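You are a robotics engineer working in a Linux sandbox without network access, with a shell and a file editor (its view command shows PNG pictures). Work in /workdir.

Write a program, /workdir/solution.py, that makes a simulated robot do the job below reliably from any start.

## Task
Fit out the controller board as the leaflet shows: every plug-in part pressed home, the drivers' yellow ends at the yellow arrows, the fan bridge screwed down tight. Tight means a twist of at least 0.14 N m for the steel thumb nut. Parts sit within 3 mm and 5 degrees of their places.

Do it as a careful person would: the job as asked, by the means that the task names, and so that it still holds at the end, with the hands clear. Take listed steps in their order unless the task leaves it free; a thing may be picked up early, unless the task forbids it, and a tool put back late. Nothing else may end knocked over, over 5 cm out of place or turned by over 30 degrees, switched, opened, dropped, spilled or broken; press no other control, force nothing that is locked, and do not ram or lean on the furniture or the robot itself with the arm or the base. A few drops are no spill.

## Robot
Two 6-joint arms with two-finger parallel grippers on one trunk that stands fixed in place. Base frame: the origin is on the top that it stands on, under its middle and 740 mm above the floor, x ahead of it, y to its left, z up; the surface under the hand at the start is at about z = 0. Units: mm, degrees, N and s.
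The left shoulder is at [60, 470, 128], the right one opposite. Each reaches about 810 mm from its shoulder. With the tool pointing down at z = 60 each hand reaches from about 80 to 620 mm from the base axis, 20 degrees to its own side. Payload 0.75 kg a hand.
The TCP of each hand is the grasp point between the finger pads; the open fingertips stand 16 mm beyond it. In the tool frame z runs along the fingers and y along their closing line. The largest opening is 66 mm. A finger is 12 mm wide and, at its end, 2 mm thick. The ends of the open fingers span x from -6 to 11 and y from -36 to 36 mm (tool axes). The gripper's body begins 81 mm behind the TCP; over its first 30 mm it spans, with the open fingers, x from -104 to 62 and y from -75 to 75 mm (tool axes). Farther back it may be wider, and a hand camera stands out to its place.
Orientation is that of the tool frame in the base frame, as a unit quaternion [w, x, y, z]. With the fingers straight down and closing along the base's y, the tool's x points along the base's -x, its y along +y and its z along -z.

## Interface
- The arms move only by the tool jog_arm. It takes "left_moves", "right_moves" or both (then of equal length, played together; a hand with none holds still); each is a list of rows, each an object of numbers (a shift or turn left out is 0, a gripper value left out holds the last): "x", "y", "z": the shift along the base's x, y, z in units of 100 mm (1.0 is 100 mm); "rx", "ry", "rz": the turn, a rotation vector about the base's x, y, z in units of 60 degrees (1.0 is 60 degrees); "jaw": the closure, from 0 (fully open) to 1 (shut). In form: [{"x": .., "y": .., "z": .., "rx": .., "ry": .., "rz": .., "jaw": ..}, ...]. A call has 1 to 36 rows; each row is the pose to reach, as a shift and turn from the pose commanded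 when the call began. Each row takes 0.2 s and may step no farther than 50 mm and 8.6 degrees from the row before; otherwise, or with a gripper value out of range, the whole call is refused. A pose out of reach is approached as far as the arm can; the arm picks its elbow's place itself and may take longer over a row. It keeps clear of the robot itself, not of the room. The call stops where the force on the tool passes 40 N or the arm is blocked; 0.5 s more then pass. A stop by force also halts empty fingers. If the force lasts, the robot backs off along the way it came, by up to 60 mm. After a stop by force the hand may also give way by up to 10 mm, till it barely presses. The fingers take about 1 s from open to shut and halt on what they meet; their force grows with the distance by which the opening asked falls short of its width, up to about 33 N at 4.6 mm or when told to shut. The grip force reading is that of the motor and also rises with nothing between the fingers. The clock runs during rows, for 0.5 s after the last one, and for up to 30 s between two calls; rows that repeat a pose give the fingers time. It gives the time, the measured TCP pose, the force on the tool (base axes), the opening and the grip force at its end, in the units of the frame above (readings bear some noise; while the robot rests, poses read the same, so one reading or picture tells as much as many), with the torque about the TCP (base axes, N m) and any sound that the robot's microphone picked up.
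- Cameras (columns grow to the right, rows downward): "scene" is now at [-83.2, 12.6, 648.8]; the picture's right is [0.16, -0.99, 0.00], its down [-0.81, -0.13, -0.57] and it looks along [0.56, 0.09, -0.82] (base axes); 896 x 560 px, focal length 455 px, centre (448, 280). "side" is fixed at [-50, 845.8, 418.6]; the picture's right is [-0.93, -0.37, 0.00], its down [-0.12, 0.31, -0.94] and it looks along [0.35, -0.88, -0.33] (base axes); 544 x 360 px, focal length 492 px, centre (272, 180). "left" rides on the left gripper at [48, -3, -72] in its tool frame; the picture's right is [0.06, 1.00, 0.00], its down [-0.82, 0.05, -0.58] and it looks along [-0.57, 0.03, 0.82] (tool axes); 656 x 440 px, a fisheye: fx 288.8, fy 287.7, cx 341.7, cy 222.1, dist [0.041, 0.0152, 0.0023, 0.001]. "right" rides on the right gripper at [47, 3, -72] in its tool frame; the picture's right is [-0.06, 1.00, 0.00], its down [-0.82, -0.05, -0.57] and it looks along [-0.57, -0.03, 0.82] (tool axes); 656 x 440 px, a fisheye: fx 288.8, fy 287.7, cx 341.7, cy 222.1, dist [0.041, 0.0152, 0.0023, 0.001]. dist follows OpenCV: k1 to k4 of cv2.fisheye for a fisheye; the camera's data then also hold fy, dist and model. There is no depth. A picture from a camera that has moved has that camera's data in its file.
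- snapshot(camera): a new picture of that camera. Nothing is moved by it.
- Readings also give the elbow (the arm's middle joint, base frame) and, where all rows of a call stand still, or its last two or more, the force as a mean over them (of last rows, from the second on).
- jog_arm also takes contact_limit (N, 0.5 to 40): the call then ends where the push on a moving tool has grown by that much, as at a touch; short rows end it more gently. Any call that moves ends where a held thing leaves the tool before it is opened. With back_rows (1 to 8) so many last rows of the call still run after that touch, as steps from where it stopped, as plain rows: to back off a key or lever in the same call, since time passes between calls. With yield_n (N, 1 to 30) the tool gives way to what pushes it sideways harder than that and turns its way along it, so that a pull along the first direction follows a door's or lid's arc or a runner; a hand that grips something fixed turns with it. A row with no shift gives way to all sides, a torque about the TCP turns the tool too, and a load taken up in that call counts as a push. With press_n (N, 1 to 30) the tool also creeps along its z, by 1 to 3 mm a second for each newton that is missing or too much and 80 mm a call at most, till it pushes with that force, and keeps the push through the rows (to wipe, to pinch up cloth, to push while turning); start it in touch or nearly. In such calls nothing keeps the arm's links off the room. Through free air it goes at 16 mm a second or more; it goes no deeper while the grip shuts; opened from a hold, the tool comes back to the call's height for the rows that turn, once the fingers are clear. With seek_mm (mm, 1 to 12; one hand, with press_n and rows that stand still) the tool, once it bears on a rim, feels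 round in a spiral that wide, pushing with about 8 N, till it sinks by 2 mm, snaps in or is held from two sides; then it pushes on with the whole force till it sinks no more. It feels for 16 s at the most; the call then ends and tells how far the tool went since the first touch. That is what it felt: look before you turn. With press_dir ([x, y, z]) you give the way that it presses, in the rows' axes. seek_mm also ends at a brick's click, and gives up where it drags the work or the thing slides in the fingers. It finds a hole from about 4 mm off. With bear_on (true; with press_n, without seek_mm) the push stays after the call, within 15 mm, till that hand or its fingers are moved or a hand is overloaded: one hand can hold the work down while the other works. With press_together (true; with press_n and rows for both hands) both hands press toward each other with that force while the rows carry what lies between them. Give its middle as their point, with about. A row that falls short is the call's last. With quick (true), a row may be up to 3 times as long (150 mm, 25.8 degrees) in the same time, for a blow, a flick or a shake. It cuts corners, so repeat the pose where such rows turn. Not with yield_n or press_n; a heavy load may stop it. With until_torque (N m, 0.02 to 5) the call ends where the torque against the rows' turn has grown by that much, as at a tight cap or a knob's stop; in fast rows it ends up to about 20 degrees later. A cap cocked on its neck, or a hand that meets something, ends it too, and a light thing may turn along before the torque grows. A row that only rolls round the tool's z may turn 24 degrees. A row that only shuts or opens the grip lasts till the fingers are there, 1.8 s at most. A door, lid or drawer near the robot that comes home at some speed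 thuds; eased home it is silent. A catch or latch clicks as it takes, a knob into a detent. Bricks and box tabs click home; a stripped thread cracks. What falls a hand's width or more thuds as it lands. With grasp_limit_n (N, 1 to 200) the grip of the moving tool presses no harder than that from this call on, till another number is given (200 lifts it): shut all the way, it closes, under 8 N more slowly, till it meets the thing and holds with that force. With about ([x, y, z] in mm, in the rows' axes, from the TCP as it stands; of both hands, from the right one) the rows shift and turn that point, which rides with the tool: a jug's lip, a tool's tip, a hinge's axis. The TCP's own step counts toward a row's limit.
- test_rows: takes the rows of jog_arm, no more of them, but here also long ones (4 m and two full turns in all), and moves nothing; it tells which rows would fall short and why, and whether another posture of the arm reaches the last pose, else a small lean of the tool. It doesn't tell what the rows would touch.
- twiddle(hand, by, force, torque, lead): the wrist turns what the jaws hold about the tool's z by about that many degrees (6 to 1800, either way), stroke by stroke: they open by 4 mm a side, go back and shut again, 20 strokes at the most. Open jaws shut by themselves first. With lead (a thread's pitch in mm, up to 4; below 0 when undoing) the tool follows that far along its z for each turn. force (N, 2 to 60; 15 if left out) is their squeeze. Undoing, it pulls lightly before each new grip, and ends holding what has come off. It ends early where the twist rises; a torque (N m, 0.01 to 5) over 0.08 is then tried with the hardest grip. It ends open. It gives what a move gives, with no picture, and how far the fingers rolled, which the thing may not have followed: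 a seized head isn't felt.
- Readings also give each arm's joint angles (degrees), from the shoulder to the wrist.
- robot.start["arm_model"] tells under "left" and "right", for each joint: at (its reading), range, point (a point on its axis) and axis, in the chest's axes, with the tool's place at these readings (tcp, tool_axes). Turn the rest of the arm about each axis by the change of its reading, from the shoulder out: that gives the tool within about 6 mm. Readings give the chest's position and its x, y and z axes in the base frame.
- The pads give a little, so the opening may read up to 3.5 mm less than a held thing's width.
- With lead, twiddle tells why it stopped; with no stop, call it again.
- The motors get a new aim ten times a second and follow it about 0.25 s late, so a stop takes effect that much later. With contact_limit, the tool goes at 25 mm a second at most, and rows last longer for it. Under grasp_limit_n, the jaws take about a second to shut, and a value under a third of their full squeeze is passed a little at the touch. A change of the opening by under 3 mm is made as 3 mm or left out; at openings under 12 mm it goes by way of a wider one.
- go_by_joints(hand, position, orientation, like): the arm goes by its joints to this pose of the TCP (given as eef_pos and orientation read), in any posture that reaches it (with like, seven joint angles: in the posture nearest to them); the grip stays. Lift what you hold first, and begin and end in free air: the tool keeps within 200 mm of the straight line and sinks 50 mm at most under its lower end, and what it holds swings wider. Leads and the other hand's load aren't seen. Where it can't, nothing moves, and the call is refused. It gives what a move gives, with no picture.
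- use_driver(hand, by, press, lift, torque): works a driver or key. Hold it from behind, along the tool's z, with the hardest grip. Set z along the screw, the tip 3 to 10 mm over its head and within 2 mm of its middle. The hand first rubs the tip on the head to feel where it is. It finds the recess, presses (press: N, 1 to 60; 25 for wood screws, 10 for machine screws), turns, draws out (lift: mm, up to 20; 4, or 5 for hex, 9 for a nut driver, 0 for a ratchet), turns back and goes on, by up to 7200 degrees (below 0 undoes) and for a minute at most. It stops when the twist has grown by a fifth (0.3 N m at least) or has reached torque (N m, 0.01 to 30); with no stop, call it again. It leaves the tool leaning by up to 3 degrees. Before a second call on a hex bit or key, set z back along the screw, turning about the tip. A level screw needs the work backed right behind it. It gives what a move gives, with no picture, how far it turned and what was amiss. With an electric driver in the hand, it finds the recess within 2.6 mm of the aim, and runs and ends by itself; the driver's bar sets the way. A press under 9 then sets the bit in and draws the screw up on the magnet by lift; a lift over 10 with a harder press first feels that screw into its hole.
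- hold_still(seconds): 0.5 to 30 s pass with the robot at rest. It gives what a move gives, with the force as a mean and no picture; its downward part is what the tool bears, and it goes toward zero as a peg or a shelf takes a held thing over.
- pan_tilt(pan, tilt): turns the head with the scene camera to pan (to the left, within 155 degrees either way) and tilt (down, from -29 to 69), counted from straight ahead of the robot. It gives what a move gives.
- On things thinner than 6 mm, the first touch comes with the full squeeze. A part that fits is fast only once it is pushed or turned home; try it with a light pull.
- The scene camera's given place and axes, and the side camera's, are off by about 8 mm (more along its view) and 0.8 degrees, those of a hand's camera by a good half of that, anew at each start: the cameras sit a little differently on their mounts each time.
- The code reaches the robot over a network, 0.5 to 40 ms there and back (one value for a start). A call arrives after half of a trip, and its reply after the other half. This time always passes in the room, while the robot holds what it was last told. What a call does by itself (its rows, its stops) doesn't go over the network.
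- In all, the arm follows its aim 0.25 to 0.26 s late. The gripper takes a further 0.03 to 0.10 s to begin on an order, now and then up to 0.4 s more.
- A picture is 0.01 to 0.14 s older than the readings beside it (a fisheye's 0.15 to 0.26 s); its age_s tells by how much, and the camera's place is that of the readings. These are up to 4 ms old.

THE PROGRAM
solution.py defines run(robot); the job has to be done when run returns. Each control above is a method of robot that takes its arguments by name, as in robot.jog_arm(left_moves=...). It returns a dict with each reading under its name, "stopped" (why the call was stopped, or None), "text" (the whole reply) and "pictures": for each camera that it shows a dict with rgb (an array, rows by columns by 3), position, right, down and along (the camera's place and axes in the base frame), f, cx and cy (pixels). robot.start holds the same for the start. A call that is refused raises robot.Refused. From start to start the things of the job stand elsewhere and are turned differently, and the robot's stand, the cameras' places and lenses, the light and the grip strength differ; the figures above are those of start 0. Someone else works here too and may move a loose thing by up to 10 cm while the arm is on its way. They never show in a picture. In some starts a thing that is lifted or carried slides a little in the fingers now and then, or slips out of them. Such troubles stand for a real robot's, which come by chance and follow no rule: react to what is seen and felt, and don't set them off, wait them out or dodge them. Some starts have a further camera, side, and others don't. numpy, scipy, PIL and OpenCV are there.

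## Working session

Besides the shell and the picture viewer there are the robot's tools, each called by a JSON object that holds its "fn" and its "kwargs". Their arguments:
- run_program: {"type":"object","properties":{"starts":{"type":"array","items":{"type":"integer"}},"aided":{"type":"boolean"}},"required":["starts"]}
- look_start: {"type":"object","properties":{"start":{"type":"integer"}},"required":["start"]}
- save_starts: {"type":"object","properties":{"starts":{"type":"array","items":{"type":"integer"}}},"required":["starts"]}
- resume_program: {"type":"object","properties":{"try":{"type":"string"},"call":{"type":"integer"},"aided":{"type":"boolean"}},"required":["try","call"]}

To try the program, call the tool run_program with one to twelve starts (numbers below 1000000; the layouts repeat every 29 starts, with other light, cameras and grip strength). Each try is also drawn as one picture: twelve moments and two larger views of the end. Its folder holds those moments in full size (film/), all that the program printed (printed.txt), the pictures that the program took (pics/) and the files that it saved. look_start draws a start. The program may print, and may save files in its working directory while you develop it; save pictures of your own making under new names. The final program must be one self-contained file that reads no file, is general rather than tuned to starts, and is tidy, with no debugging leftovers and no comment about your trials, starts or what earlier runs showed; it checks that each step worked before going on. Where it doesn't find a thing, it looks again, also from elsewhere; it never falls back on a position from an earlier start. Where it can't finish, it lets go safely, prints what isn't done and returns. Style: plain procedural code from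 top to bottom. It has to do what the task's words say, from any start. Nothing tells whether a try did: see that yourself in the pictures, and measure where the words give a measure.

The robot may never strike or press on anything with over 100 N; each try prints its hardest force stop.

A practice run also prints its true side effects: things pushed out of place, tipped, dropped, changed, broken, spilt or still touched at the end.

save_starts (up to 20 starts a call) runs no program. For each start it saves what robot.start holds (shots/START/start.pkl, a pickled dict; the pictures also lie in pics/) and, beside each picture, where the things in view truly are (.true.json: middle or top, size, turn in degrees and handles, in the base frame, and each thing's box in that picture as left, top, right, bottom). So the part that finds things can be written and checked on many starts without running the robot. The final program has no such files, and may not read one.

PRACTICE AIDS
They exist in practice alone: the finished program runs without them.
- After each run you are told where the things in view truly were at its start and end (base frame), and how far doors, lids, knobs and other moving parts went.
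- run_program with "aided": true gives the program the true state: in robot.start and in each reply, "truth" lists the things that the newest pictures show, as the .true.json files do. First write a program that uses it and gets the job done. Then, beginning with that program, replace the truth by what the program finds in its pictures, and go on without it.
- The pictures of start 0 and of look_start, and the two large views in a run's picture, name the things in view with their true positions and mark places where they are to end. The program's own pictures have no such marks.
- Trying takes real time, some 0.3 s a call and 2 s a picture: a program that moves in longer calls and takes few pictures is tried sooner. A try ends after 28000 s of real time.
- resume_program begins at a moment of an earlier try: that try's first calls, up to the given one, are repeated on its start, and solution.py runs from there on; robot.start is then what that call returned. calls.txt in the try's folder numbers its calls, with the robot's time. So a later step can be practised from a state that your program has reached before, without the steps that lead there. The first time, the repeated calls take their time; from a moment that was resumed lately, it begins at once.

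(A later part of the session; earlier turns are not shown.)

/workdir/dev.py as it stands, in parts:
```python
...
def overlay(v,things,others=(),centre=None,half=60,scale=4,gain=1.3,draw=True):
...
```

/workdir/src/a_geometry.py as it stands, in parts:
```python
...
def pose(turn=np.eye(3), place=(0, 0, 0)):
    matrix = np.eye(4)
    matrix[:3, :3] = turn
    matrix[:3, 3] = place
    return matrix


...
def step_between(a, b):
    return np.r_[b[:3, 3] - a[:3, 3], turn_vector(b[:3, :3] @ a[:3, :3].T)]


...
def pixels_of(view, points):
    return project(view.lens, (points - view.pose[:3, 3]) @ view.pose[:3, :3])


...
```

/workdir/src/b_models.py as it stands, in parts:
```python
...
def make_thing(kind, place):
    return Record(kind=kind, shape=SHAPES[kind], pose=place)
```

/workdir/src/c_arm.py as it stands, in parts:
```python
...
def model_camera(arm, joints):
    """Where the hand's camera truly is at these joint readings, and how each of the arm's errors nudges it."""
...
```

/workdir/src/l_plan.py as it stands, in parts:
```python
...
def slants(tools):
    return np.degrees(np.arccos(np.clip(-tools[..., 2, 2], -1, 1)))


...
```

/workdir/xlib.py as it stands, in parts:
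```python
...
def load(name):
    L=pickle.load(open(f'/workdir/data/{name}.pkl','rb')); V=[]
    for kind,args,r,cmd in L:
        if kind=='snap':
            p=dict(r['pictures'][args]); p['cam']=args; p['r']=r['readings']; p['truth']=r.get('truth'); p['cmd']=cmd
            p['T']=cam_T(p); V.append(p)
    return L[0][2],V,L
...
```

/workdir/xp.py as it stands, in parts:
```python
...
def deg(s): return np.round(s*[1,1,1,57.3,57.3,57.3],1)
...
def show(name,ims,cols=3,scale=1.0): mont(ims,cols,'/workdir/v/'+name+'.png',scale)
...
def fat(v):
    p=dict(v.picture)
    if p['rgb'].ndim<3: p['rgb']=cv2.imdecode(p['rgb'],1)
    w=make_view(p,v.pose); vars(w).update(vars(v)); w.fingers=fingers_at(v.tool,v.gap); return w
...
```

```bash
cd /workdir; cat src/e_edges.py src/f_search.py; grep -n "^def \|^[A-Z_]* *=" src/d_grid.py src/k_find.py
```

```text
# ---------------------------------------------------------------- matching the edges of shapes with pictures

PIXELS_PER_RADIAN = 290.0


def trace(things, eye, rays):
    """What unit rays from the eye meet first, the mat at the latest: range, thing (-1: mat), paint and normal."""
    hits = Record(ranges=np.minimum(eye[2] / np.maximum(-rays[:, 2], 1e-3), 2000), things=np.full(len(rays), -1),
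                  paints=np.zeros(len(rays), int), normals=np.tile(Z, (len(rays), 1)))
    for index, thing in enumerate(things):
        turn, shape = thing.pose[:3, :3], thing.shape
        local_eye = (eye - thing.pose[:3, 3]) @ turn
        offset = turn @ (shape.middle - local_eye)
        along = rays @ offset
        near = np.nonzero(offset @ offset - along * np.abs(along) < shape.radius ** 2)[0]
        if len(near):
            ranges, solids, faces = cast(shape.seen, local_eye, rays[near] @ turn)
            first = ranges < hits.ranges[near] + 1.5 * (hits.things[near] < 0)
            near, solids, faces = near[first], solids[first], faces[first]
            hits.ranges[near], hits.things[near], hits.paints[near] = ranges[first], index, shape.paints[solids]
            hits.normals[near] = shape.seen.planes[solids, faces, :3] @ turn.T
    return hits


def visible_edges(view, thing, others):
    """The edge samples of a thing that a view should show, and the change of tone expected across each."""
    eye, edges = view.pose[:3, 3], thing.shape.edges
    planes = thing.shape.seen.planes[edges.solids[:, None], edges.faces]
    facing = planes[..., :3] @ carry(inverse(thing.pose), eye) > planes[..., 3]
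    points = carry(thing.pose, edges.points)
    inside = sample(view.valid, pixels_of(view, points)) > 0.99
    index = np.nonzero(inside & np.where(edges.rounded, facing.sum(1) == 1, facing.any(1)))[0]
    rays, tangents = points[index] - eye, edges.tangents[index] @ thing.pose[:3, :3].T
    ranges = norm(rays, axis=1)
    across = np.cross(rays / ranges[:, None], tangents)
    spans = norm(across, axis=1) * edges.lengths[index] * PIXELS_PER_RADIAN / ranges
    across = unit(across)
    side = across * ranges[:, None] * 0.9 / PIXELS_PER_RADIAN
    hits = trace([thing, *others, *view.fingers], eye, unit(np.r_[rays - side, rays + side]))
    own, paints = hits.things.reshape(2, -1) == 0, hits.paints.reshape(2, -1)
    normals, depths = hits.normals.reshape(2, -1, 3), hits.ranges.reshape(2, -1) - ranges
    slack = 0.3 + 1.2 * ranges / PIXELS_PER_RADIAN / np.maximum(0.2, np.abs(np.sum(normals * unit(rays), 2)))
    tones = np.sqrt(PAINT_COLOURS[paints] * (0.75 + 0.25 * normals[..., 2:]))
    seen = (own & (np.abs(depths) < slack)).any(0) & (depths > -slack).all(0) & (spans > 0.7)
    seen &= (paints[0] != paints[1]) | (np.sum(normals[0] * normals[1], 0 + 1) < 0.85) | (depths.max(0) > 4)
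    return Record(index=index[seen], points=edges.points[index[seen]], across=across[seen], spans=spans[seen],
                  changes=(tones[1] - tones[0])[seen] * ~SHINY[paints[:, seen]].any(0)[:, None],
                  paints=paints[:, seen], own=own[:, seen])


def edge_terms(view, place, edges, reach):
    """Looks for each edge up to reach pixels to both sides of where a thing at this place would show it.

    Returns how far off each was found, its weight, and how a nudge of the thing moves it."""
    eye, points = view.pose[:3, 3], carry(place, edges.points)
    sizes = norm(points - eye, axis=1, keepdims=True) / PIXELS_PER_RADIAN
    across = unit(edges.across - unit(points - eye) * np.sum(edges.across * unit(points - eye), 1, keepdims=True))
    middle = pixels_of(view, points)
    sideways = pixels_of(view, points + across * sizes) - middle
    lengthways = pixels_of(view, points + np.cross(across, unit(points - eye)) * sizes) - middle
    lengthways *= np.minimum(edges.spans, 9)[:, None] / 3
    steps = np.arange(-np.ceil(2 * reach) - 3, np.ceil(2 * reach) + 4) / 2
    pixels = middle[:, None, None] + steps[:, None, None] * sideways[:, None, None] \
        + np.array([-1, 0, 1])[:, None] * lengthways[:, None, None]
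    profile = sample(view.sharp, pixels).mean(2)
    slopes = (profile[:, 3:-1] + profile[:, 4:] - profile[:, 1:-3] - profile[:, :-4]) / 3
    to_tones = 0.5 / np.sqrt(profile[:, 3:-3] + 4)
    before, here, after = (norm(part * to_tones, axis=2) for part in (slopes[:, :-2], slopes[:, 1:-1], slopes[:, 2:]))
    agreement = np.einsum("nsk,nk->ns", slopes[:, 1:-1] * to_tones, unit(edges.changes)) / (here + 1e-6)
    sureness = np.clip(norm(edges.changes, axis=1, keepdims=True) / 2.5, 0, 1)
    offsets = steps[3:-3] + 0.25 * (before - after) / np.minimum(before + after - 2 * here, -1e-6)
    scores = ((here > before) & (here >= after)) * here ** 2 / (here ** 2 + view.grain ** 2) * here ** 0.25
    scores *= 1 - sureness * np.clip(0.55 - agreement, 0, 0.95)
    best = (scores * np.exp(-0.5 * (steps[3:-3] / (0.6 * reach)) ** 2)).argmax(1)
    rows = np.arange(len(best))
    weights = np.minimum(scores[rows, best], 1) * np.minimum(edges.spans, 6) / 6
    moves = np.c_[across, np.cross(points - place[:3, 3], across)] / sizes
    return np.clip(offsets[rows, best], -reach, reach), weights, moves


def tapered(misses, width):
    return np.maximum(0, 1 - (misses / width) ** 2) ** 2


# ---------------------------------------------------------------- telling paints apart

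LEVELS = 32


def paint_table():
    """For each paint, how likely each colour is under any shade and sheen; the last row is for unknown things."""
    random = np.random.default_rng(1)
    count, rows = 60000, []
    for (*colour, shade, gleam), shiny in zip(PAINTS.values(), SHINY):
        chances = random.random((3, count, 1))
        light = (np.array(colour) / 255) ** 2.2 * np.exp(random.normal(0, shade, (count, 1)))
        light *= np.exp(random.normal(0, 0.04 + 0.08 * np.ptp(colour) / max(colour) + 0.05 * shiny, (count, 3)))
        light *= np.where(chances[0] < 0.25 * shiny, 1.5 * (PAINT_COLOURS[0] / 255) ** 2.2, 1)
        light *= np.where(chances[1] < 0.15, random.uniform(0.1, 0.7, (count, 1)), 1)
        light += random.exponential(gleam, (count, 1)) * np.where(chances[2] < 0.15, 10, 1)
        counts = np.bincount(colour_cells(255 * light ** (1 / 2.2) + random.normal(0, 2.5, (count, 3))), minlength=LEVELS ** 3)
        rows.append(gaussian_filter(counts.reshape((LEVELS,) * 3) / count, 0.6, mode="reflect").ravel() + 2e-7)
    unknown = gaussian_filter(np.mean(rows, 0).reshape((LEVELS,) * 3), 1.0, mode="reflect").ravel()
    return np.array([*rows, unknown], np.float32)


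def colour_cells(colours):
    levels = (np.sqrt(np.clip(colours, 0, 244) / 245) * LEVELS).astype(int)
    return (levels[..., 0] * LEVELS + levels[..., 1]) * LEVELS + levels[..., 2]


PAINT_TABLE = paint_table()


def background_odds(cells, paints, error=1.5):
    """How likely each pixel's colour is if it shows what is known to be there, allowing for small errors of place."""
    odds = 0.1 * PAINT_TABLE[-1][cells]
    for paint in np.unique(paints):
        share = np.minimum(2 * blur((paints == paint).astype(np.float32), error), 1)
        odds += 0.9 * share * PAINT_TABLE[paint][cells]
    return odds


def paint_evidence(cells, background, paint):
    return np.log(np.clip(PAINT_TABLE[paint, cells] / background, 0.08, 12))


# ---------------------------------------------------------------- finding how a part lies

PATCH, PATCH_CELL, SAMPLES, BEARINGS = 128, 0.55, 72, 8
FLAT_TURNS = np.array([frame(up, np.roll(up, 1)).T for up in (X, -X, Y, -Y, Z, -Z)])
# For each round of the search: poses kept, offspring of each, their shake (mm), their twist (radians) and the maps' softness.
STAGES = [(644, 4, 3.0, 0.05, 3), (200, 8, 2.2, 0.14, 3), (100, 12, 1.3, 0.12, 2),
          (50, 20, 0.9, 0.09, 2), (25, 30, 0.5, 0.06, 1), (14, 40, 0.3, 0.035, 1)]


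def sphere_points(count):
    heights = 1 - (2 * np.arange(count) + 1) / count
    angles = np.arange(count) * np.pi * (3 - np.sqrt(5))
    return np.c_[np.sqrt(1 - heights ** 2)[:, None] * np.c_[np.cos(angles), np.sin(angles)], heights]


ASPECT_DIRECTIONS = sphere_points(260)


@functools.cache
def aspects(kind):
    """For each direction to look from: evenly spread points of the faces and of the edges that are seen."""
    shape, random, rows = SHAPES[kind], np.random.default_rng(2), []
    steps = np.linspace(-shape.radius, shape.radius, 44)
    flat = np.stack(np.meshgrid(steps, steps), -1).reshape(-1, 2)
    edges = shape.edges
    planes = shape.seen.planes[edges.solids[:, None], edges.faces]
    for direction in ASPECT_DIRECTIONS:
        eye = shape.middle + 150 * direction
        rays = unit(shape.middle + flat @ frame(direction, X + 0.3 * Y)[:, :2].T - eye)
        ranges, solids, _ = cast(shape.seen, eye, rays)
        hit = np.nonzero(solids >= 0)[0]
        faces = hit[np.linspace(0, len(hit) - 1, SAMPLES).astype(int)]
        facing = (planes[..., :3] @ eye > planes[..., 3]).sum(1)
        clear = cast(shape.seen, eye, unit(edges.points - eye))[0] > norm(edges.points - eye, axis=1) - 0.5
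        weights = edges.lengths * norm(np.cross(edges.tangents, direction), axis=1) * clear
        weights *= np.where(edges.rounded, facing == 1, facing > 0) * np.where(facing == 1, 1, 0.6) * shape.boldness
        chosen = np.searchsorted(np.cumsum(weights), (np.arange(SAMPLES) + random.random()) / SAMPLES * weights.sum())
        rows.append((eye + rays[faces] * ranges[faces, None], shape.paints[solids[faces]], len(hit) * (steps[1] - steps[0]) ** 2,
                     edges.points[chosen], edges.tangents[chosen], weights.sum()))
    faces, paints, areas, points, tangents, lengths = (np.array(column) for column in zip(*rows))
    return Record(points=(np.concatenate([faces, points], 1) - shape.middle).astype(np.float32), paints=paints,
                  areas=areas, tangents=tangents.astype(np.float32), lengths=lengths)


def make_patch(view, centre, known):
    """A view redrawn as seen straight toward centre, with what known things lead one to expect in it."""
    eye = view.pose[:3, 3]
    depth = norm(centre - eye)
    axes = frame(centre - eye, view.pose[:3, 0])
    steps = (np.arange(PATCH) - (PATCH - 1) / 2) * PATCH_CELL
    rays = unit(np.stack([*np.meshgrid(steps, steps), np.full((PATCH, PATCH), depth)], -1)) @ axes.T
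    pixels = pixels_of(view, eye + rays)
    colours = sample(view.smooth, pixels)
    hits = trace([*known, *view.fingers], eye, rays.reshape(-1, 3))
    paints = hits.paints.reshape(PATCH, PATCH)
    cells = colour_cells(colours)
    hidden = (paints == PAINT_NAMES.index("finger")) & (hits.ranges.reshape(PATCH, PATCH) < depth - 22)
    usable = cv2.erode(((sample(view.valid, pixels) > 0.99) & ~hidden).astype(np.uint8), np.ones((5, 5))).astype(np.float32)
    tones = blur(np.sqrt(colours + 4), 0.8)
    slopes = np.stack([cv2.Sobel(tones, cv2.CV_32F, *order, scale=1 / 8) for order in ((1, 0), (0, 1))], -1)
    angles = np.arange(BEARINGS) * np.pi / BEARINGS
    strengths = norm(slopes @ np.array([-np.sin(angles), np.cos(angles)], np.float32), axis=2)
    strengths = np.maximum(strengths - 0.6 * np.roll(strengths, BEARINGS // 2, 2), 0)
    lines = strengths ** 2 / (strengths ** 2 + (0.8 * view.grain) ** 2)
    expected = cv2.dilate((cv2.morphologyEx(hits.paints.reshape(PATCH, PATCH).astype(np.uint8), cv2.MORPH_GRADIENT, np.ones((3, 3))) > 0).astype(np.uint8), np.ones((3, 3)))
    lines = (lines * (1 - 0.5 * expected[..., None]) - 0.25) * usable[..., None]
    return Record(view=view, eye=eye, axes=axes, depth=depth, rays=rays, cells=cells, usable=usable, lines=lines,
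                  ranges=hits.ranges.reshape(PATCH, PATCH), background=background_odds(cells, paints), colours=colours)


def patch_maps(patch, kind, softness):
    """The evidence for each paint of a kind of part, and for edges of each bearing, blurred by softness."""
    paints = np.zeros((len(PAINTS), PATCH, PATCH), np.float32)
    for paint in np.unique(SHAPES[kind].paints):
        paints[paint] = blur(paint_evidence(patch.cells, patch.background, paint) * patch.usable, 0.5 * softness)
    spread = cv2.dilate(patch.lines, cv2.getStructuringElement(cv2.MORPH_ELLIPSE, (2 * int(softness) + 1,) * 2))
    return paints.ravel(), np.moveaxis(blur(spread, 0.6 * softness), 2, 0).ravel()


def quick_scores(kind, patches, maps, turns, middles):
    table, total = aspects(kind), 0
    for patch, (paints, lines) in zip(patches, maps):
        aspect = (np.einsum("hij,hi->hj", turns, patch.eye - middles) @ ASPECT_DIRECTIONS.T).argmax(1)
        into = (turns.transpose(0, 2, 1) @ patch.axes).astype(np.float32)
        points = table.points[aspect] @ into + ((middles - patch.eye) @ patch.axes).astype(np.float32)[:, None]
        spots = points[..., :2] * (np.float32(patch.depth / PATCH_CELL) / points[..., 2:]) + np.float32(PATCH / 2)
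        spots = np.clip(spots, 0, PATCH - 1).astype(np.int32)
        spots = spots[..., 1] * PATCH + spots[..., 0]
        seen = points[..., 2] < patch.ranges.ravel()[spots] + 4
        tangents = table.tangents[aspect] @ into[:, :, :2]
        bearings = np.rint(np.arctan2(tangents[..., 1], tangents[..., 0]) * (BEARINGS / np.pi)).astype(np.int32) % BEARINGS
        faces = paints[table.paints[aspect] * PATCH ** 2 + spots[:, :SAMPLES]] * seen[:, :SAMPLES]
        edges = lines[bearings * PATCH ** 2 + spots[:, SAMPLES:]] * seen[:, SAMPLES:]
        nearness = (patch.depth / points[:, 0, 2]) ** 2
        total = total + nearness * (faces.mean(1) * table.areas[aspect] + 4 * edges.mean(1) * table.lengths[aspect])
    return total / len(patches)


def lowest_points(kind, turns, middles):
    shape = SHAPES[kind]
    return (turns[:, 2] @ (shape.corners - shape.middle).T).min(1) + middles[:, 2]


def evolve(kind, patches, turns, middles, stages, freedom=np.eye(6)):
    """Shakes poses ever more finely, as far as freedom lets them move, and keeps those that agree best with the patches."""
    random = np.random.default_rng(3)
    for keep, brood, shake, twist, softness in stages:
        maps = [patch_maps(patch, kind, softness) for patch in patches]
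        steps = random.normal(size=(keep, brood, 6)) * np.repeat([shake, twist], 3) @ freedom
        steps[:, 0] = 0
        turns = Rotation.from_rotvec(steps[..., 3:].reshape(-1, 3)).as_matrix() @ np.repeat(turns[:keep], brood, 0)
        middles = (middles[:keep, None] + steps[..., :3]).reshape(-1, 3)
        middles[:, 2] -= np.minimum(lowest_points(kind, turns, middles), 0)
        scores = quick_scores(kind, patches, maps, turns, middles).reshape(keep, brood)
        best = np.arange(keep) * brood + scores.argmax(1)
        best = best[np.argsort(-scores.max(1))]
        turns, middles = turns[best], middles[best]
        repeats = np.tril(likeness(kind, turns, turns) > np.cos(1.5 * twist + 0.1), -1).any(1)
        order = np.argsort(repeats, kind="stable")
        turns, middles = turns[order], middles[order]
    return [pose(turn, middle - turn @ SHAPES[kind].middle) for turn, middle in zip(turns[:6], middles)]


def likely_poses(kind, patches, centre):
    """The few poses of a part near centre that agree best with the patches, by a search over all its turns."""
    yaws = Rotation.from_rotvec(np.outer(np.arange(24) * np.pi / 12, Z)).as_matrix()
    turns = np.r_[(yaws[:, None] @ FLAT_TURNS).reshape(-1, 3, 3), Rotation.random(500, np.random.default_rng(4)).as_matrix()]
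    return evolve(kind, patches, turns, np.tile(centre, (len(turns), 1)), STAGES)


def nearby_poses(kind, patches, guess, freedom=np.eye(6)):
    """The few poses near a guess that agree best with the patches."""
    turns, middles = np.tile(guess[:3, :3], (50, 1, 1)), np.tile(carry(guess, SHAPES[kind].middle), (50, 1))
    return evolve(kind, patches, turns, middles, [(50, 8, 2.5, 0.15, 2), *STAGES[3:]], freedom)[:3]


def likeness(kind, first, second):
    """The cosine of the angle between turns, where turns that a part's symmetry makes alike count as the same."""
    axes = np.einsum("aik,bik->abk", first, second)
    if kind == "nut":
        return axes[..., 2]
    sideways = axes[..., 0] + axes[..., 1]
    return (axes[..., 2] + (sideways if kind == "driver" or kind in PLUG_WIDTHS else np.abs(sideways)) - 1) / 2


def refine(thing, views, known, reaches=(3, 2, 1.5, 1.2), prior=np.diag(np.repeat([3, 0.15], 3) ** -2.0), anchor=None):
    """Moves a thing till its edges meet those in the views. Returns the share of its edges that were met."""
    first = thing.pose if anchor is None else anchor
    for number, reach in enumerate(reaches):
        if number % 2 == 0:
            seen = [visible_edges(view, thing, known) for view in views]
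        matrix, pull = prior, prior @ step_between(thing.pose, first)
        met = total = 0
        for view, edges in zip(views, seen):
            if len(edges.index):
                misses, weights, moves = edge_terms(view, thing.pose, edges, reach)
                weights = weights * thing.shape.boldness[edges.index]
                met += np.sum(weights * tapered(misses, 1.5))
                total += np.sum(np.minimum(edges.spans, 6) / 6 * thing.shape.boldness[edges.index])
                weighted = moves.T * weights * tapered(misses, 1.2 * reach) / 0.5 ** 2
                matrix, pull = matrix + weighted @ moves, pull + weighted @ misses
        thing.pose = nudged(thing.pose, np.linalg.solve(matrix, pull))
    thing.certainty = matrix
    return met / max(total, 1)


def exact_score(thing, patches):
    """The evidence of the colours for a thing, in mm2 a view, from drawing it into the patches."""
    total = 0
    for patch in patches:
        hits = trace([thing], patch.eye, patch.rays.reshape(-1, 3))
        own = (hits.things == 0) & (hits.ranges < patch.ranges.ravel() + 1)
        evidence = paint_evidence(patch.cells.ravel()[own], patch.background.ravel()[own], hits.paints[own])
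        total += evidence @ patch.usable.ravel()[own] * PATCH_CELL ** 2
    return total / len(patches)


def judged(kind, places, views, known, patches, **options):
    """The best of some guesses at a part's pose, each refined. Its trust is above zero as far as it is really there."""
    found = []
    for place in places:
        thing = Record(kind=kind, shape=SHAPES[kind], pose=place)
        thing.met = refine(thing, views, known, **options)
        colour = exact_score(thing, patches)
        thing.score = colour + 900 * thing.met
        thing.trust = (thing.met - 0.25) * np.clip(colour / (2.5 * thing.shape.radius ** 2), 0.25, 1) * (1.5 if kind == "driver" else 1)
        found.append(thing)
    return max(found, key=lambda thing: thing.score)


def fit_part(kind, centre, views, known, guesses=None):
    """The part of this kind near centre as the views show it. Without guesses, all its turns are searched."""
    patches = [make_patch(view, centre, known) for view in views]
    return judged(kind, guesses or likely_poses(kind, patches, centre), views, known, patches)
src/d_grid.py:5:GRID_PITCH = 50.0
src/d_grid.py:8:def mat_mask(image):
src/d_grid.py:14:def grid_marks(view):
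src/d_grid.py:45:def grid_lock(view, marks, spread):
src/d_grid.py:68:def grid_terms(camera, marks, origin):
src/k_find.py:5:CELL = 2.0
src/k_find.py:6:GROUND = np.stack(np.meshgrid(np.arange(-40, 640, CELL), np.arange(-200, 620, CELL), indexing="ij"), -1)
src/k_find.py:7:ON_THE_MAT = np.diag(np.array([8, 8, 0.3, 0.002, 0.002, 0.1]) ** -2)
src/k_find.py:8:FREE = np.diag(np.array([8, 8, 5, 0.08, 0.08, 0.1]) ** -2)
src/k_find.py:11:def ground_at(height):
src/k_find.py:15:def open_pixels(view):
src/k_find.py:25:def ground_evidence(views, paint, height):
src/k_find.py:37:def footprint(solids, place, size, corner):
src/k_find.py:45:def best_place(evidence, solids, taken=(), yaws=range(-90, 90, 3)):
src/k_find.py:60:def best_fit(things, views, known, prior):
src/k_find.py:68:def view_worth(view, point):
src/k_find.py:76:def place_of_board(views):
src/k_find.py:80:def find_bridge(views, known):
src/k_find.py:87:def find_fixtures(job, views):
src/k_find.py:114:TELLING_PAINTS = {"driver": ("navy", "purple", "yellow", "gold"), "red fuse": ("red",), "blue fuse": ("blue",), "relay": ("grey",),
src/k_find.py:117:DULL_KINDS = ("blue fuse", "black plug", "nut", "memory stick")
src/k_find.py:121:def expectation(view, known):
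src/k_find.py:131:def part_evidence(views, known, kinds):
src/k_find.py:147:def peaks(evidence, allowed, count):
src/k_find.py:156:def work_area(job):
src/k_find.py:171:def best_views(views, point, count):
src/k_find.py:182:def centre_of(thing):
src/k_find.py:186:def overlaps(thing, others):
src/k_find.py:192:def find_parts(job, views, wanted):
```

```bash
cd /workdir; cut -c1-210 runs/019_start2/log.txt | grep -v "^CHECK" | sed -e 's/stopped in row \([0-9]*\) ([a-z]* hand)/row \1/' -e 's/the force on the tool changed by as much as was asked; the commanded pose now lies on the row.s line, as far along as the tool got/CONTACT/' | grep -v " reach " | head -90
```

```text
56/62/42 stock [('red fuse', np.float64(0.64), 'ok'), ('green plug', np.float64(0.55), 'ok'), ('relay', np.float64(0.54), 'ok'), ('orange plug', np.float64(0.5), 'ok'), ('driver', np.float64(0.48), 'ok'), ('dri
56/62/42 === task driver 
95/71/43 inspect driver trust 0.46 met 0.61 ok #1
95/71/46 plan left  worth 2.50 hold 1.00 margin 3.0 slant 0 width 12.7 
108/79/47 at grip [-0.25  0.27 -0.33] gap 21.8 F [1.1, -1.2, -1.2] 
109/80/47 shut 11.6 of 12.7 
111/82/47 held left met 0.50 gap 11.6 moved [-0.4  0.  -0.1  0.   0.3  0.1] fix [ 0.3 -0.2 -0.  -0.1 -0.1  0. ] #4
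114/86/48 held left met 0.52 gap 11.6 moved [-0.3 -0.1 -0.9  0.3 -0.5  0.4] fix [-0.1 -0.   0.1  0.   0.  -0.1] #5
118/88/48 lined 9.1 [ 0.11  0.87 -0.27] 0.1 deg 
118/89/48 held left met 0.52 gap 11.6 moved [-0.3 -0.1 -0.7  0.2 -0.2  0.2] fix [ 0.  -0.2  0.1  0.   0.  -0. ] #6
121/91/48 lined 8.1 [ 0.18 -0.14 -0.26] 0.1 deg 
122/92/48 stop left row 4: CONTACT [1.0, -2.1, -1.7] 
123/93/48 down [-0.17 -0.06  6.75] F [0.4, 0.0, -1.5]  
140/94/48 stop left row 10: it sank and bears again, or is held from two sides; the commanded pose is now the measured one [-1.2, 1.7, 2.4] 
140/95/48 seek [-0.05  0.07  3.97] row 10: it sank and bears again, or is held from two sides; the commanded pose is now the measured one  
143/96/48 push 10 [-0.08  0.08  2.84] F [-1.3, 1.2, 15.5] gap 11.6  
146/97/48 push 20 [-0.17 -0.2   1.53] F [4.3, -2.8, 18.2] gap 11.6  
148/98/48 push 30 [-0.06 -0.16  1.33] F [8.6, -6.2, 27.6] gap 11.6  
149/99/48 relaxed [-0.06 -0.16  1.53] F [-0.3, -0.7, 3.2] 
149/100/49 held left met 0.50 gap 11.6 moved [-0.6 -0.1 -0.4  0.1 -4.   0.9] fix [-0.  -0.1  0.1  0.   0.  -0. ] #7
149/100/49 seen [-0.17 -0.01  1.07] 
153/104/49 left true [321.0, 218.0, 28.0] yaw -90.0 tilt 2, off [-0.3 -0.2 -0.5] tilt 0 
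153/104/49 done True 
153/104/49 === task memory stick 
162/113/50 inspect memory stick trust -0.10 met 0.09 true [208.0, -58.0, 28.0] yaw -77.0 tilt 0, off [-0.6  7.3  1.2] tilt 65 #8
214/170/84 stock [('driver', 0, 'ok'), ('red fuse', np.float64(0.57), 'ok'), ('green plug', np.float64(0.56), 'ok'), ('orange plug', np.float64(0.54), 'ok'), ('relay', np.float64(0.54), 'ok'), ('driver', np.flo
252/179/85 inspect memory stick trust -0.10 met 0.09 true [208.0, -58.0, 28.0] yaw -77.0 tilt 0, off [1.5 1.4 2.4] tilt 57 #9
304/236/117 stock [('driver', 0, 'ok'), ('red fuse', np.float64(0.56), 'ok'), ('relay', np.float64(0.53), 'ok'), ('orange plug', np.float64(0.52), 'ok'), ('green plug', np.float64(0.52), 'ok'), ('driver', np.fl
342/245/118 inspect memory stick trust -0.07 met 0.13 true [208.0, -58.0, 28.0] yaw -77.0 tilt 0, off [ 3.8 -3.9  0.8] tilt 63 #10
399/302/152 stock [('driver', 0, 'ok'), ('red fuse', np.float64(0.62), 'ok'), ('relay', np.float64(0.54), 'ok'), ('orange plug', np.float64(0.52), 'ok'), ('driver', np.float64(0.5), 'ok'), ('green plug', np.flo
438/311/153 inspect memory stick trust -0.10 met 0.08 true [208.0, -58.0, 28.0] yaw -77.0 tilt 0, off [ 4.1 -2.3  2.5] tilt 63 #11
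491/368/186 stock [('driver', 0, 'ok'), ('red fuse', np.float64(0.57), 'ok'), ('driver', np.float64(0.57), 'ok'), ('relay', np.float64(0.57), 'ok'), ('green plug', np.float64(0.54), 'ok'), ('orange plug', np.fl
491/368/186 done False 
491/368/186 === task relay 
538/378/188 inspect relay trust 0.10 met 0.36 true [445.0, 7.0, 8.0] yaw 161.0 tilt 90, off [-2.1 -5.1 10.6] tilt 12 #12
538/378/190 plan left  worth 2.57 hold 1.00 margin 3.0 slant 12 width 15.2 
576/400/193 inspect relay trust -0.05 met 0.17 true [445.0, 7.0, 8.0] yaw 161.0 tilt 90, off [-3.2 -5.   7.8] tilt 18 #15
631/458/227 stock [('driver', 0, 'ok'), ('relay', np.float64(0.56), 'ok'), ('red fuse', np.float64(0.55), 'ok'), ('green plug', np.float64(0.55), 'ok'), ('orange plug', np.float64(0.5), 'ok'), ('driver', np.flo
678/468/228 inspect relay trust 0.34 met 0.62 ok #16
678/468/230 plan right  worth 2.21 hold 1.00 margin 3.0 slant 15 width 23.0 
699/479/230 stop right row 4: CONTACT [4.8, 6.1, 0.2] 
700/480/230 at grip [-0.45 -0.17 -3.74] gap 32.0 F [4.1, 4.7, 1.9] 
716/492/231 inspect relay trust 0.27 met 0.52 ok #19
716/492/233 plan right  worth 2.21 hold 1.00 margin 3.0 slant 15 width 23.0 
723/493/235 no way to hover right 
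739/503/238 inspect relay trust 0.58 met 0.83 ok #20
739/503/240 plan right  worth 2.21 hold 1.00 margin 3.0 slant 15 width 23.0 
765/518/241 inspect relay trust 0.36 met 0.62 ok #22
765/518/243 plan right  worth 2.21 hold 1.00 margin 3.0 slant 15 width 23.0 
792/533/244 inspect relay trust -0.04 met 0.09 true [484.0, -24.0, 8.0] yaw 176.0 tilt 90, off [-31.8  46.7  11.7] tilt 32 #24
792/533/244 done False 
```

```bash
cd /workdir; python -c "
import cv2,numpy as np
ims=[cv2.imread('runs/019_start2/shots/%03d.jpg'%k) for k in (8,9,12,15,16,19)]
W=max(i.shape[1] for i in ims)
ims=[np.pad(i,((0,0),(0,W-i.shape[1]),(0,0))) for i in ims]
cv2.imwrite('v/a.png',np.hstack([np.vstack(ims[:3]),np.vstack(ims[3:])]))
"; grep -n "reach\|REFUSED" runs/019_start2/log.txt | cut -c1-150; ls runs/019_start2; sed -n 105,135p runs/019_start2/calls.txt | cut -c1-200
```

```text
6:101/74/47 reach left 11 met 0.65 [-0.3  0.1  0.7  0.2  0.4  0.5] fix [ 0.1 -0.   0.   0.  -0.  -0. ] #2
7:106/78/47 reach left 0 met 0.63 [-0.3  0.1  0.7  0.2 -0.2  0.4] fix [ 0.1  0.   0.1  0.   0.1 -0. ] #3
43:550/383/191 reach left 11 met 0.22 [ 0.1  0.5  0.9  2.1 -0.2 -0.5] fix [ 0.2  0.  -0.2 -0.   0.1  0. ] #13
44:552/386/191 reach left 0 met 0.16 [ 0.2  0.4  0.   1.1  0.1 -0.8] fix [ 0.5 -0.  -0.1 -0.2 -0.   0. ] #14
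49:691/474/230 reach right 11 met 0.93 [-0.1  0.1 -0.6 -0.5 -0.1 -0. ] fix [ 3.4  2.5  2.3  1.4 -1.6 -0.3] #17
50:697/478/230 reach right 0 met 0.57 [-0.7  0.1 -0.5 -0.4 -0.   0.1] fix [ 2.6  1.9  1.7  1.1 -1.2 -0.2] #18
58:750/506/240 reach right 11 met 0.06 [-0.  -0.1  0.  -0.  -0.  -0. ] fix [ 0.2  0.8 -0.9  0.2 -0.2  0.1] #21
61:776/521/243 reach right 11 met 0.05 [-0.2  0.1 -0.  -0.   0.  -0.5] fix [ 0.4  0.7  0.3  0.3 -0.2  0.1] #23
calls.txt
ck
film
film.png
log.txt
pics
printed.txt
shots
solution.py
105 155.4 s go_by_joints
106 156.4 s jog_arm
107 156.4 s snapshot
108 158.5 s go_by_joints
109 159.2 s jog_arm
110 159.3 s snapshot
111 161.4 s go_by_joints
112 162.1 s jog_arm
113 162.2 s snapshot
114 163.9 s go_by_joints
115 164.7 s jog_arm
116 164.7 s snapshot
117 166.2 s go_by_joints
118 166.9 s jog_arm
119 166.9 s snapshot
120 168.5 s go_by_joints
121 169.2 s jog_arm
122 169.2 s snapshot
123 170.8 s go_by_joints
124 171.6 s jog_arm
125 171.6 s snapshot
126 175.3 s go_by_joints
127 176.0 s jog_arm
128 176.0 s snapshot
129 177.6 s go_by_joints
130 178.3 s jog_arm
131 178.3 s snapshot
132 181.1 s go_by_joints
133 181.9 s jog_arm
134 183.4 s go_by_joints
135 184.1 s jog_arm
```

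View /workdir/v/a.png

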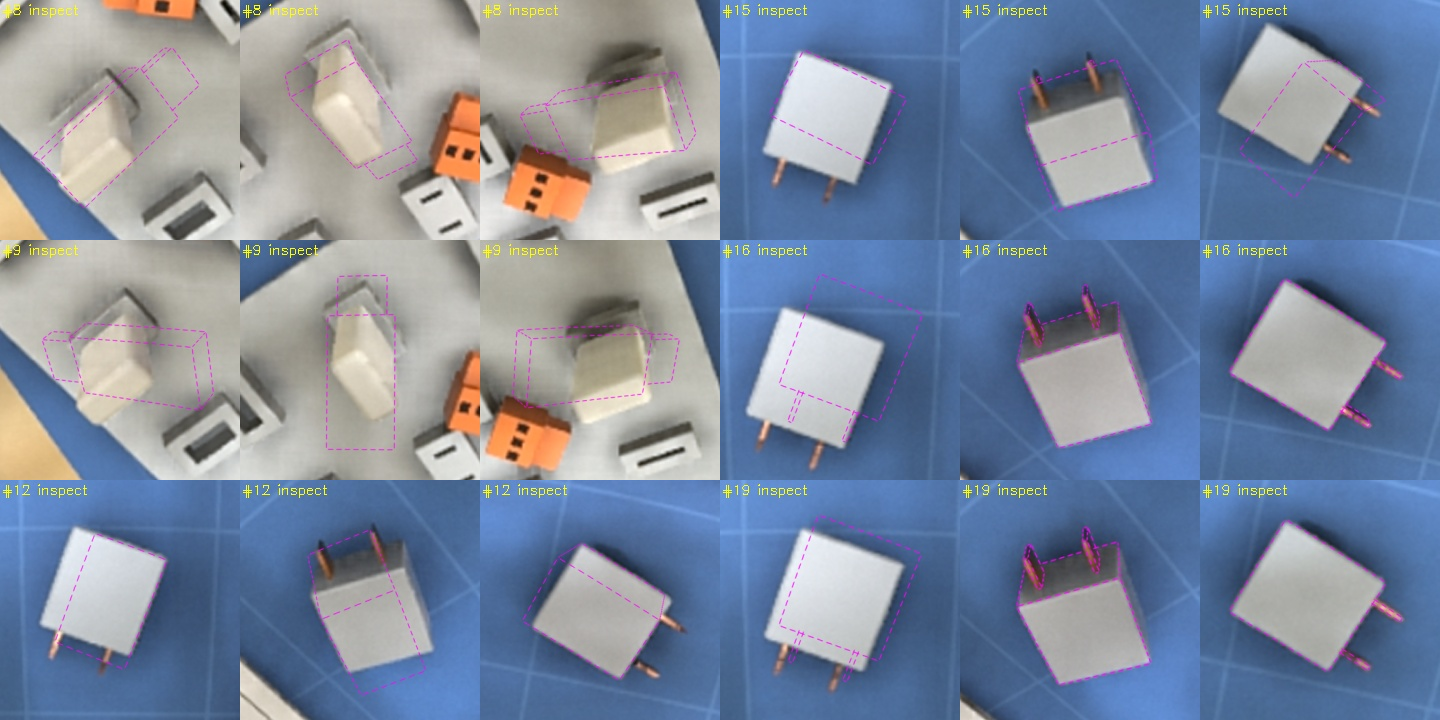

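```bash
cd /workdir; cat src/d_grid.py; cat > t27.py <<'E'
from xp import *
job,_=pickle.load(open('runs/019_start2/ck/104.pkl','rb'))
for h,a in job.arms.items():
    print(h,a.errors,len(a.sightings))
    for s in a.sightings: print('   ',s.pose[:3,3],deg(step_between(model_camera(a,s.joints)[0],s.pose)))
for k in (8,9,12,16,17,18,19):
    V,t,K=pickle.load(open('runs/019_start2/shots/%03d.pkl'%k,'rb'))
    for v in V: print(k,v.hand,v.located,v.marks_met,v.joints.round(),deg(step_between(model_camera(job.arms[v.hand],v.joints)[0],v.pose)))
E
timeout 100 python t27.py
```

```text
# ---------------------------------------------------------------- where a camera is: the mat's grid

GRID_PITCH = 50.0


def mat_mask(image):
    red, green, blue = cv2.split(blur(image, 1.5) + 2)
    mat = (blue > 1.25 * red) & (blue < 3.6 * red) & (green > 1.1 * red) & (blue > 1.12 * green) & (blue < 1.85 * green)
    return (mat & (blue > 35)).astype(np.uint8)


def grid_marks(view):
    """Rays to bits of the mat's lines, in the camera's frame, the axis that each bit fixes and its strength."""
    eye = view.pose[:3, 3]
    cell = max(eye[2], 110) / 170
    steps = np.arange(-300, 300) * cell
    ground = np.stack([*np.meshgrid(eye[0] + steps, eye[1] + steps, indexing="ij"), np.zeros((600, 600))], -1)
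    pixels = pixels_of(view, ground).astype(np.float32)
    red, green, blue = cv2.split(blur(view.image, 0.6) + 4)
    light = cv2.remap(np.log(0.6 * red + 0.4 * green), pixels, None, cv2.INTER_LINEAR)
    on_mat = cv2.remap(cv2.erode(mat_mask(view.image), np.ones((3, 3))), pixels, None, cv2.INTER_NEAREST)
    points, axes, strengths = [], [], []
    for axis in (0, 1):
        flat, mat = (light, on_mat) if axis == 0 else (light.T.copy(), on_mat.T.copy())
        smooth = cv2.GaussianBlur(flat, (19, 7), sigmaX=4.0, sigmaY=0.9)[:, 4::9]
        mat = cv2.erode(mat, np.ones((9, 13)), borderValue=0)[:, 4::9] > 0
        above, below = smooth - np.roll(smooth, 3, 0), smooth - np.roll(smooth, -3, 0)
        ridge = (above + below) / 2
        before, after = np.roll(ridge, 1, 0), np.roll(ridge, -1, 0)
        floor = max(0.012, 3.5 * np.median(np.abs(ridge[mat]))) if mat.any() else 1
        peak = mat & (ridge > before) & (ridge >= after) & (ridge > floor) & (ridge < 0.3)
        i, k = np.nonzero(peak & (np.minimum(above, below) > 0.45 * ridge))
        across = i + 0.5 * (before - after)[i, k] / (before + after - 2 * ridge)[i, k]
        found = (np.c_[across, 4 + 9 * k] - 300) * cell
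        points.append(found if axis == 0 else found[:, ::-1])
        axes.append(np.full(len(i), axis))
        strengths.append(np.minimum(ridge[i, k] / floor, 2.5))
    points = np.concatenate(points)
    rays = unit(np.c_[points, np.full(len(points), -eye[2])]) @ view.pose[:3, :3]
    return Record(rays=rays, axes=np.concatenate(axes), strengths=np.concatenate(strengths))


def grid_lock(view, marks, spread):
    """Searches the camera's turn and height for those at which the marks repeat with the grid's pitch.

    Returns that pose, and where the lines then lie modulo the pitch."""
    rays = marks.rays @ view.pose[:3, :3].T
    weights = marks.strengths * rays[:, 2] ** 2
    random = np.random.default_rng(0)
    width = np.array([spread, spread, spread, 0.8 * spread])
    tries = random.normal(size=(2500, 4)) * width
    for _ in range(6):
        turned = np.einsum("hij,nj->hni", Rotation.from_rotvec(tries[:, :3]).as_matrix(), rays, optimize=True)
        height = view.pose[2, 3] * (1 + tries[:, 3:])
        ground = np.where(marks.axes == 0, turned[..., 0], turned[..., 1]) * height / -turned[..., 2]
        waves = weights * np.exp(2j * np.pi / GRID_PITCH * ground.astype(np.float32))
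        sums = np.array([waves[:, marks.axes == axis].sum(1) for axis in (0, 1)]).T
        order = np.argsort(-np.abs(sums).sum(1))
        best, phase = tries[order[0]], np.angle(sums[order[0]]) * GRID_PITCH / (2 * np.pi)
        width *= 0.5
        tries = np.r_[tries[order[:10]], np.repeat(tries[order[:10]], 30, 0) + random.normal(size=(300, 4)) * width]
    locked = nudged(view.pose, np.r_[0, 0, view.pose[2, 3] * best[3], best[:3]])
    return locked, locked[:2, 3] + phase


def grid_terms(camera, marks, origin):
    """How far the marks miss the grid's lines, in pixels, and how a nudge of the camera changes that."""
    rays = marks.rays @ camera[:3, :3].T
    across = np.eye(3)[marks.axes]
    ranges = camera[2, 3] / -np.minimum(rays[:, 2], -0.05)
    along = np.sum((camera[:3, 3] + rays * ranges[:, None]) * across, 1) - origin[marks.axes]
    normals = across + np.outer(np.sum(rays * across, 1) / -np.minimum(rays[:, 2], -0.05), Z)
    scale = 290 / (ranges * norm(normals, axis=1))
    misses = ((along + GRID_PITCH / 2) % GRID_PITCH - GRID_PITCH / 2) * scale
    return misses, np.c_[normals, np.cross(rays * ranges[:, None], normals)] * scale[:, None]
left [-0.38 -0.01 -0.21  1.04  1.21  0.4  -0.04 -0.1  -0.07  2.23  0.17 -0.    0.    0.   -2.04  1.35  0.72  0.   -0.01 -0.  ] 19
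    [199.79 180.58 219.28] [ 0.3  0.   0.2 -0.   0.  -0. ]
    [368.65 292.81 215.33] [-0.   0.4 -0.2  0.1 -0.1 -0.1]
    [311.67 292.49 216.43] [-0.2 -0.3  0.1 -0.3  0.2  0.1]
    [109.34 242.5  217.96] [-0.  -0.1  0.1  0.   0.   0.4]
    [299.22 361.94 216.06] [ 0.3  0.1 -0.3  0.  -0.  -0.1]
    [205.53 174.27 215.32] [-0.1 -0.   0.1 -0.  -0.  -0. ]
    [251.93 139.   215.64] [ 0.5 -0.1  0.1  0.1 -0.   0. ]
    [336.26 170.3  215.11] [-0.6 -0.2 -0.  -0.2  0.2 -0. ]
    [351.12 225.94 210.72] [ 0.  -0.  -0.3 -0.1 -0.1 -0. ]
    [287.23 279.53 216.89] [-0.2  0.1  0.1  0.  -0.1 -0. ]
    [269.03 413.16 145.24] [-0.   0.3 -0.1  0.  -0.  -0. ]
    [192.57 397.04 143.94] [-0.1 -0.1  0.2  0.1 -0.   0. ]
    [222.1  324.52 143.94] [-0.1  0.2 -0.3  0.2 -0.2  0. ]
    [197.91 368.1  139.72] [ 0.  0.  0.  0. -0. -0.]
    [198.11 367.94 121.02] [ 0.   0.1  0.1  0.   0.1 -0. ]
    [196.4  368.15 139.23] [ 0.3 -0.1 -0.  -0.1 -0.1  0. ]
    [277.58 214.89 149.19] [-0.1  0.   0.1  0.   0.  -0.1]
    [279.19 214.64 127.37] [ 0.  -0.2  0.1  0.   0.  -0. ]
    [274.77 217.27 118.62] [-0.  -0.1  0.1  0.   0.  -0. ]
right [ 0.45 -0.05  0.07 -1.16  1.21  2.07  0.    0.    1.51  1.5  -0.12  0.    0.   -0.    0.23  1.3   7.85 -0.   -0.   -0.  ] 7
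    [280.23 -43.61 205.51] [ 0.   0.1 -0.2  0.2 -0.1 -0. ]
    [209.12 -18.61 209.59] [ 0.2  0.2  0.2  0.  -0.   0. ]
    [297.14  38.9  226.57] [ 0.1 -0.1  0.4 -0.2 -0.   0. ]
    [355.84 -59.96 214.18] [-0.4  0.1 -1.4  0.   0.1  0. ]
    [321.47 -15.99 211.07] [ 0.4 -0.1  1.4  0.   0.1 -0. ]
    [138.22  47.5  218.31] [-0.1 -0.2 -0.2 -0.   0.  -0. ]
    [209.46 -25.06 217.39] [-0.1  0.  -0.3 -0.  -0.  -0. ]
8 right True (np.int64(59), 59) [ -73.  -59.   79.    3.   69. -101.] [-0.7 -1.1 -0.5 -0.1 -0.1  0. ]
8 right True (np.int64(127), 134) [-71. -61.  83.   1.  66.   1.] [ 0.2 -0.6 -0.6  0.2  0.  -0. ]
8 right True (np.int64(107), 110) [-70. -59.  79.  -1.  69. 104.] [ 0.3 -0.1 -0.6  0.   0.1 -0.1]
9 right True (np.int64(56), 57) [ -73.  -59.   79.    3.   69. -101.] [-0.5 -0.8 -0.6 -0.1 -0.1  0. ]
9 right True (np.int64(132), 140) [-71. -61.  83.   1.  65.   1.] [ 0.1 -1.1 -0.3 -0.1  0.1 -0. ]
9 right True (np.int64(105), 106) [-70. -59.  79.  -1.  69. 103.] [ 0.4 -0.3 -0.3 -0.   0.1 -0.1]
12 right False (np.int64(21), 110) [ -48.  -29.   32.   -9.   75. -134.] [-0.3  0.7  0.1 -0.   0.1 -0. ]
12 right True (np.int64(123), 130) [-52. -31.  35.   1.  75.   1.] [-0.6 -0.2 -1.1 -0.1 -0.   0.2]
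12 right False (np.int64(98), 184) [-56. -29.  33.  12.  76. 136.] [ 0.1  0.6 -0.   0.1  0.1  0. ]
16 right False (np.int64(11), 117) [ -48.  -29.   33.   -9.   76. -134.] [-0.3  1.   0.2  0.   0.1 -0. ]
16 right True (np.int64(124), 133) [-52. -31.  35.   1.  75.   1.] [-0.  -0.4 -0.3  0.1 -0.   0.1]
16 right True (np.int64(192), 207) [-56. -28.  33.  11.  75. 136.] [ 3.1  5.2  1.6  2.  -1.2  0.4]
17 right True (np.int64(114), 117) [ -49.  -39.   44.   -5.   73. -159.] [ 3.7  4.3  2.8  1.6 -1.6 -0.3]
18 right False (np.int64(25), 114) [ -50.  -31.   43.   -5.   66. -159.] [ 2.8  3.6  2.3  1.3 -1.2 -0.2]
19 right False (np.int64(35), 115) [ -48.  -29.   33.   -9.   75. -133.] [ 1.7  3.2  1.9  0.9 -0.8 -0.2]
19 right True (np.int64(123), 127) [-52. -29.  35.   1.  75.   1.] [-0.3  0.  -2.4 -0.1  0.1  0.1]
19 right True (np.int64(164), 177) [-56. -31.  33.  12.  75. 136.] [ 2.6  4.7  2.6  1.9 -1.1  0.5]
```

```bash
cd /workdir; cat > t27.py <<'E'
from xp import *
ims=[]
for k in (12,16):
    V,t,K=pickle.load(open('runs/019_start2/shots/%03d.pkl'%k,'rb'))
    for v in V:
        w=fat(v); im=overlay(w,[make_thing(a,b) for a,b in K if a not in('leaflet','bench')],scale=1,gain=1.1)
        g=np.array([(x,y,0) for x in np.arange(200,600,50) for y in np.arange(-100,300,50)],float)
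        job,_=pickle.load(open('runs/019_start2/ck/104.pkl','rb'))
        g[:,:2]+=job.grid%50
        for p in pixels_of(w,g): cv2.circle(im,tuple(int(c) for c in p),2,(0,255,255),-1)
        ims.append(im); print(v.tool[:3,3],slants(v.tool))
show('a',ims,3,0.8)
E
timeout 100 python t27.py
```

```text
[442.    -0.75  64.92] 14.281634635423273
[430.67  -3.48  63.69] 9.065530947165898
[430.38   6.09  67.34] 14.232129268012562
[441.68  -3.36  63.87] 13.651699845342236
[431.13  -2.07  64.93] 9.416029261265182
[433.65  11.43  48.76] 14.421253051975446
```

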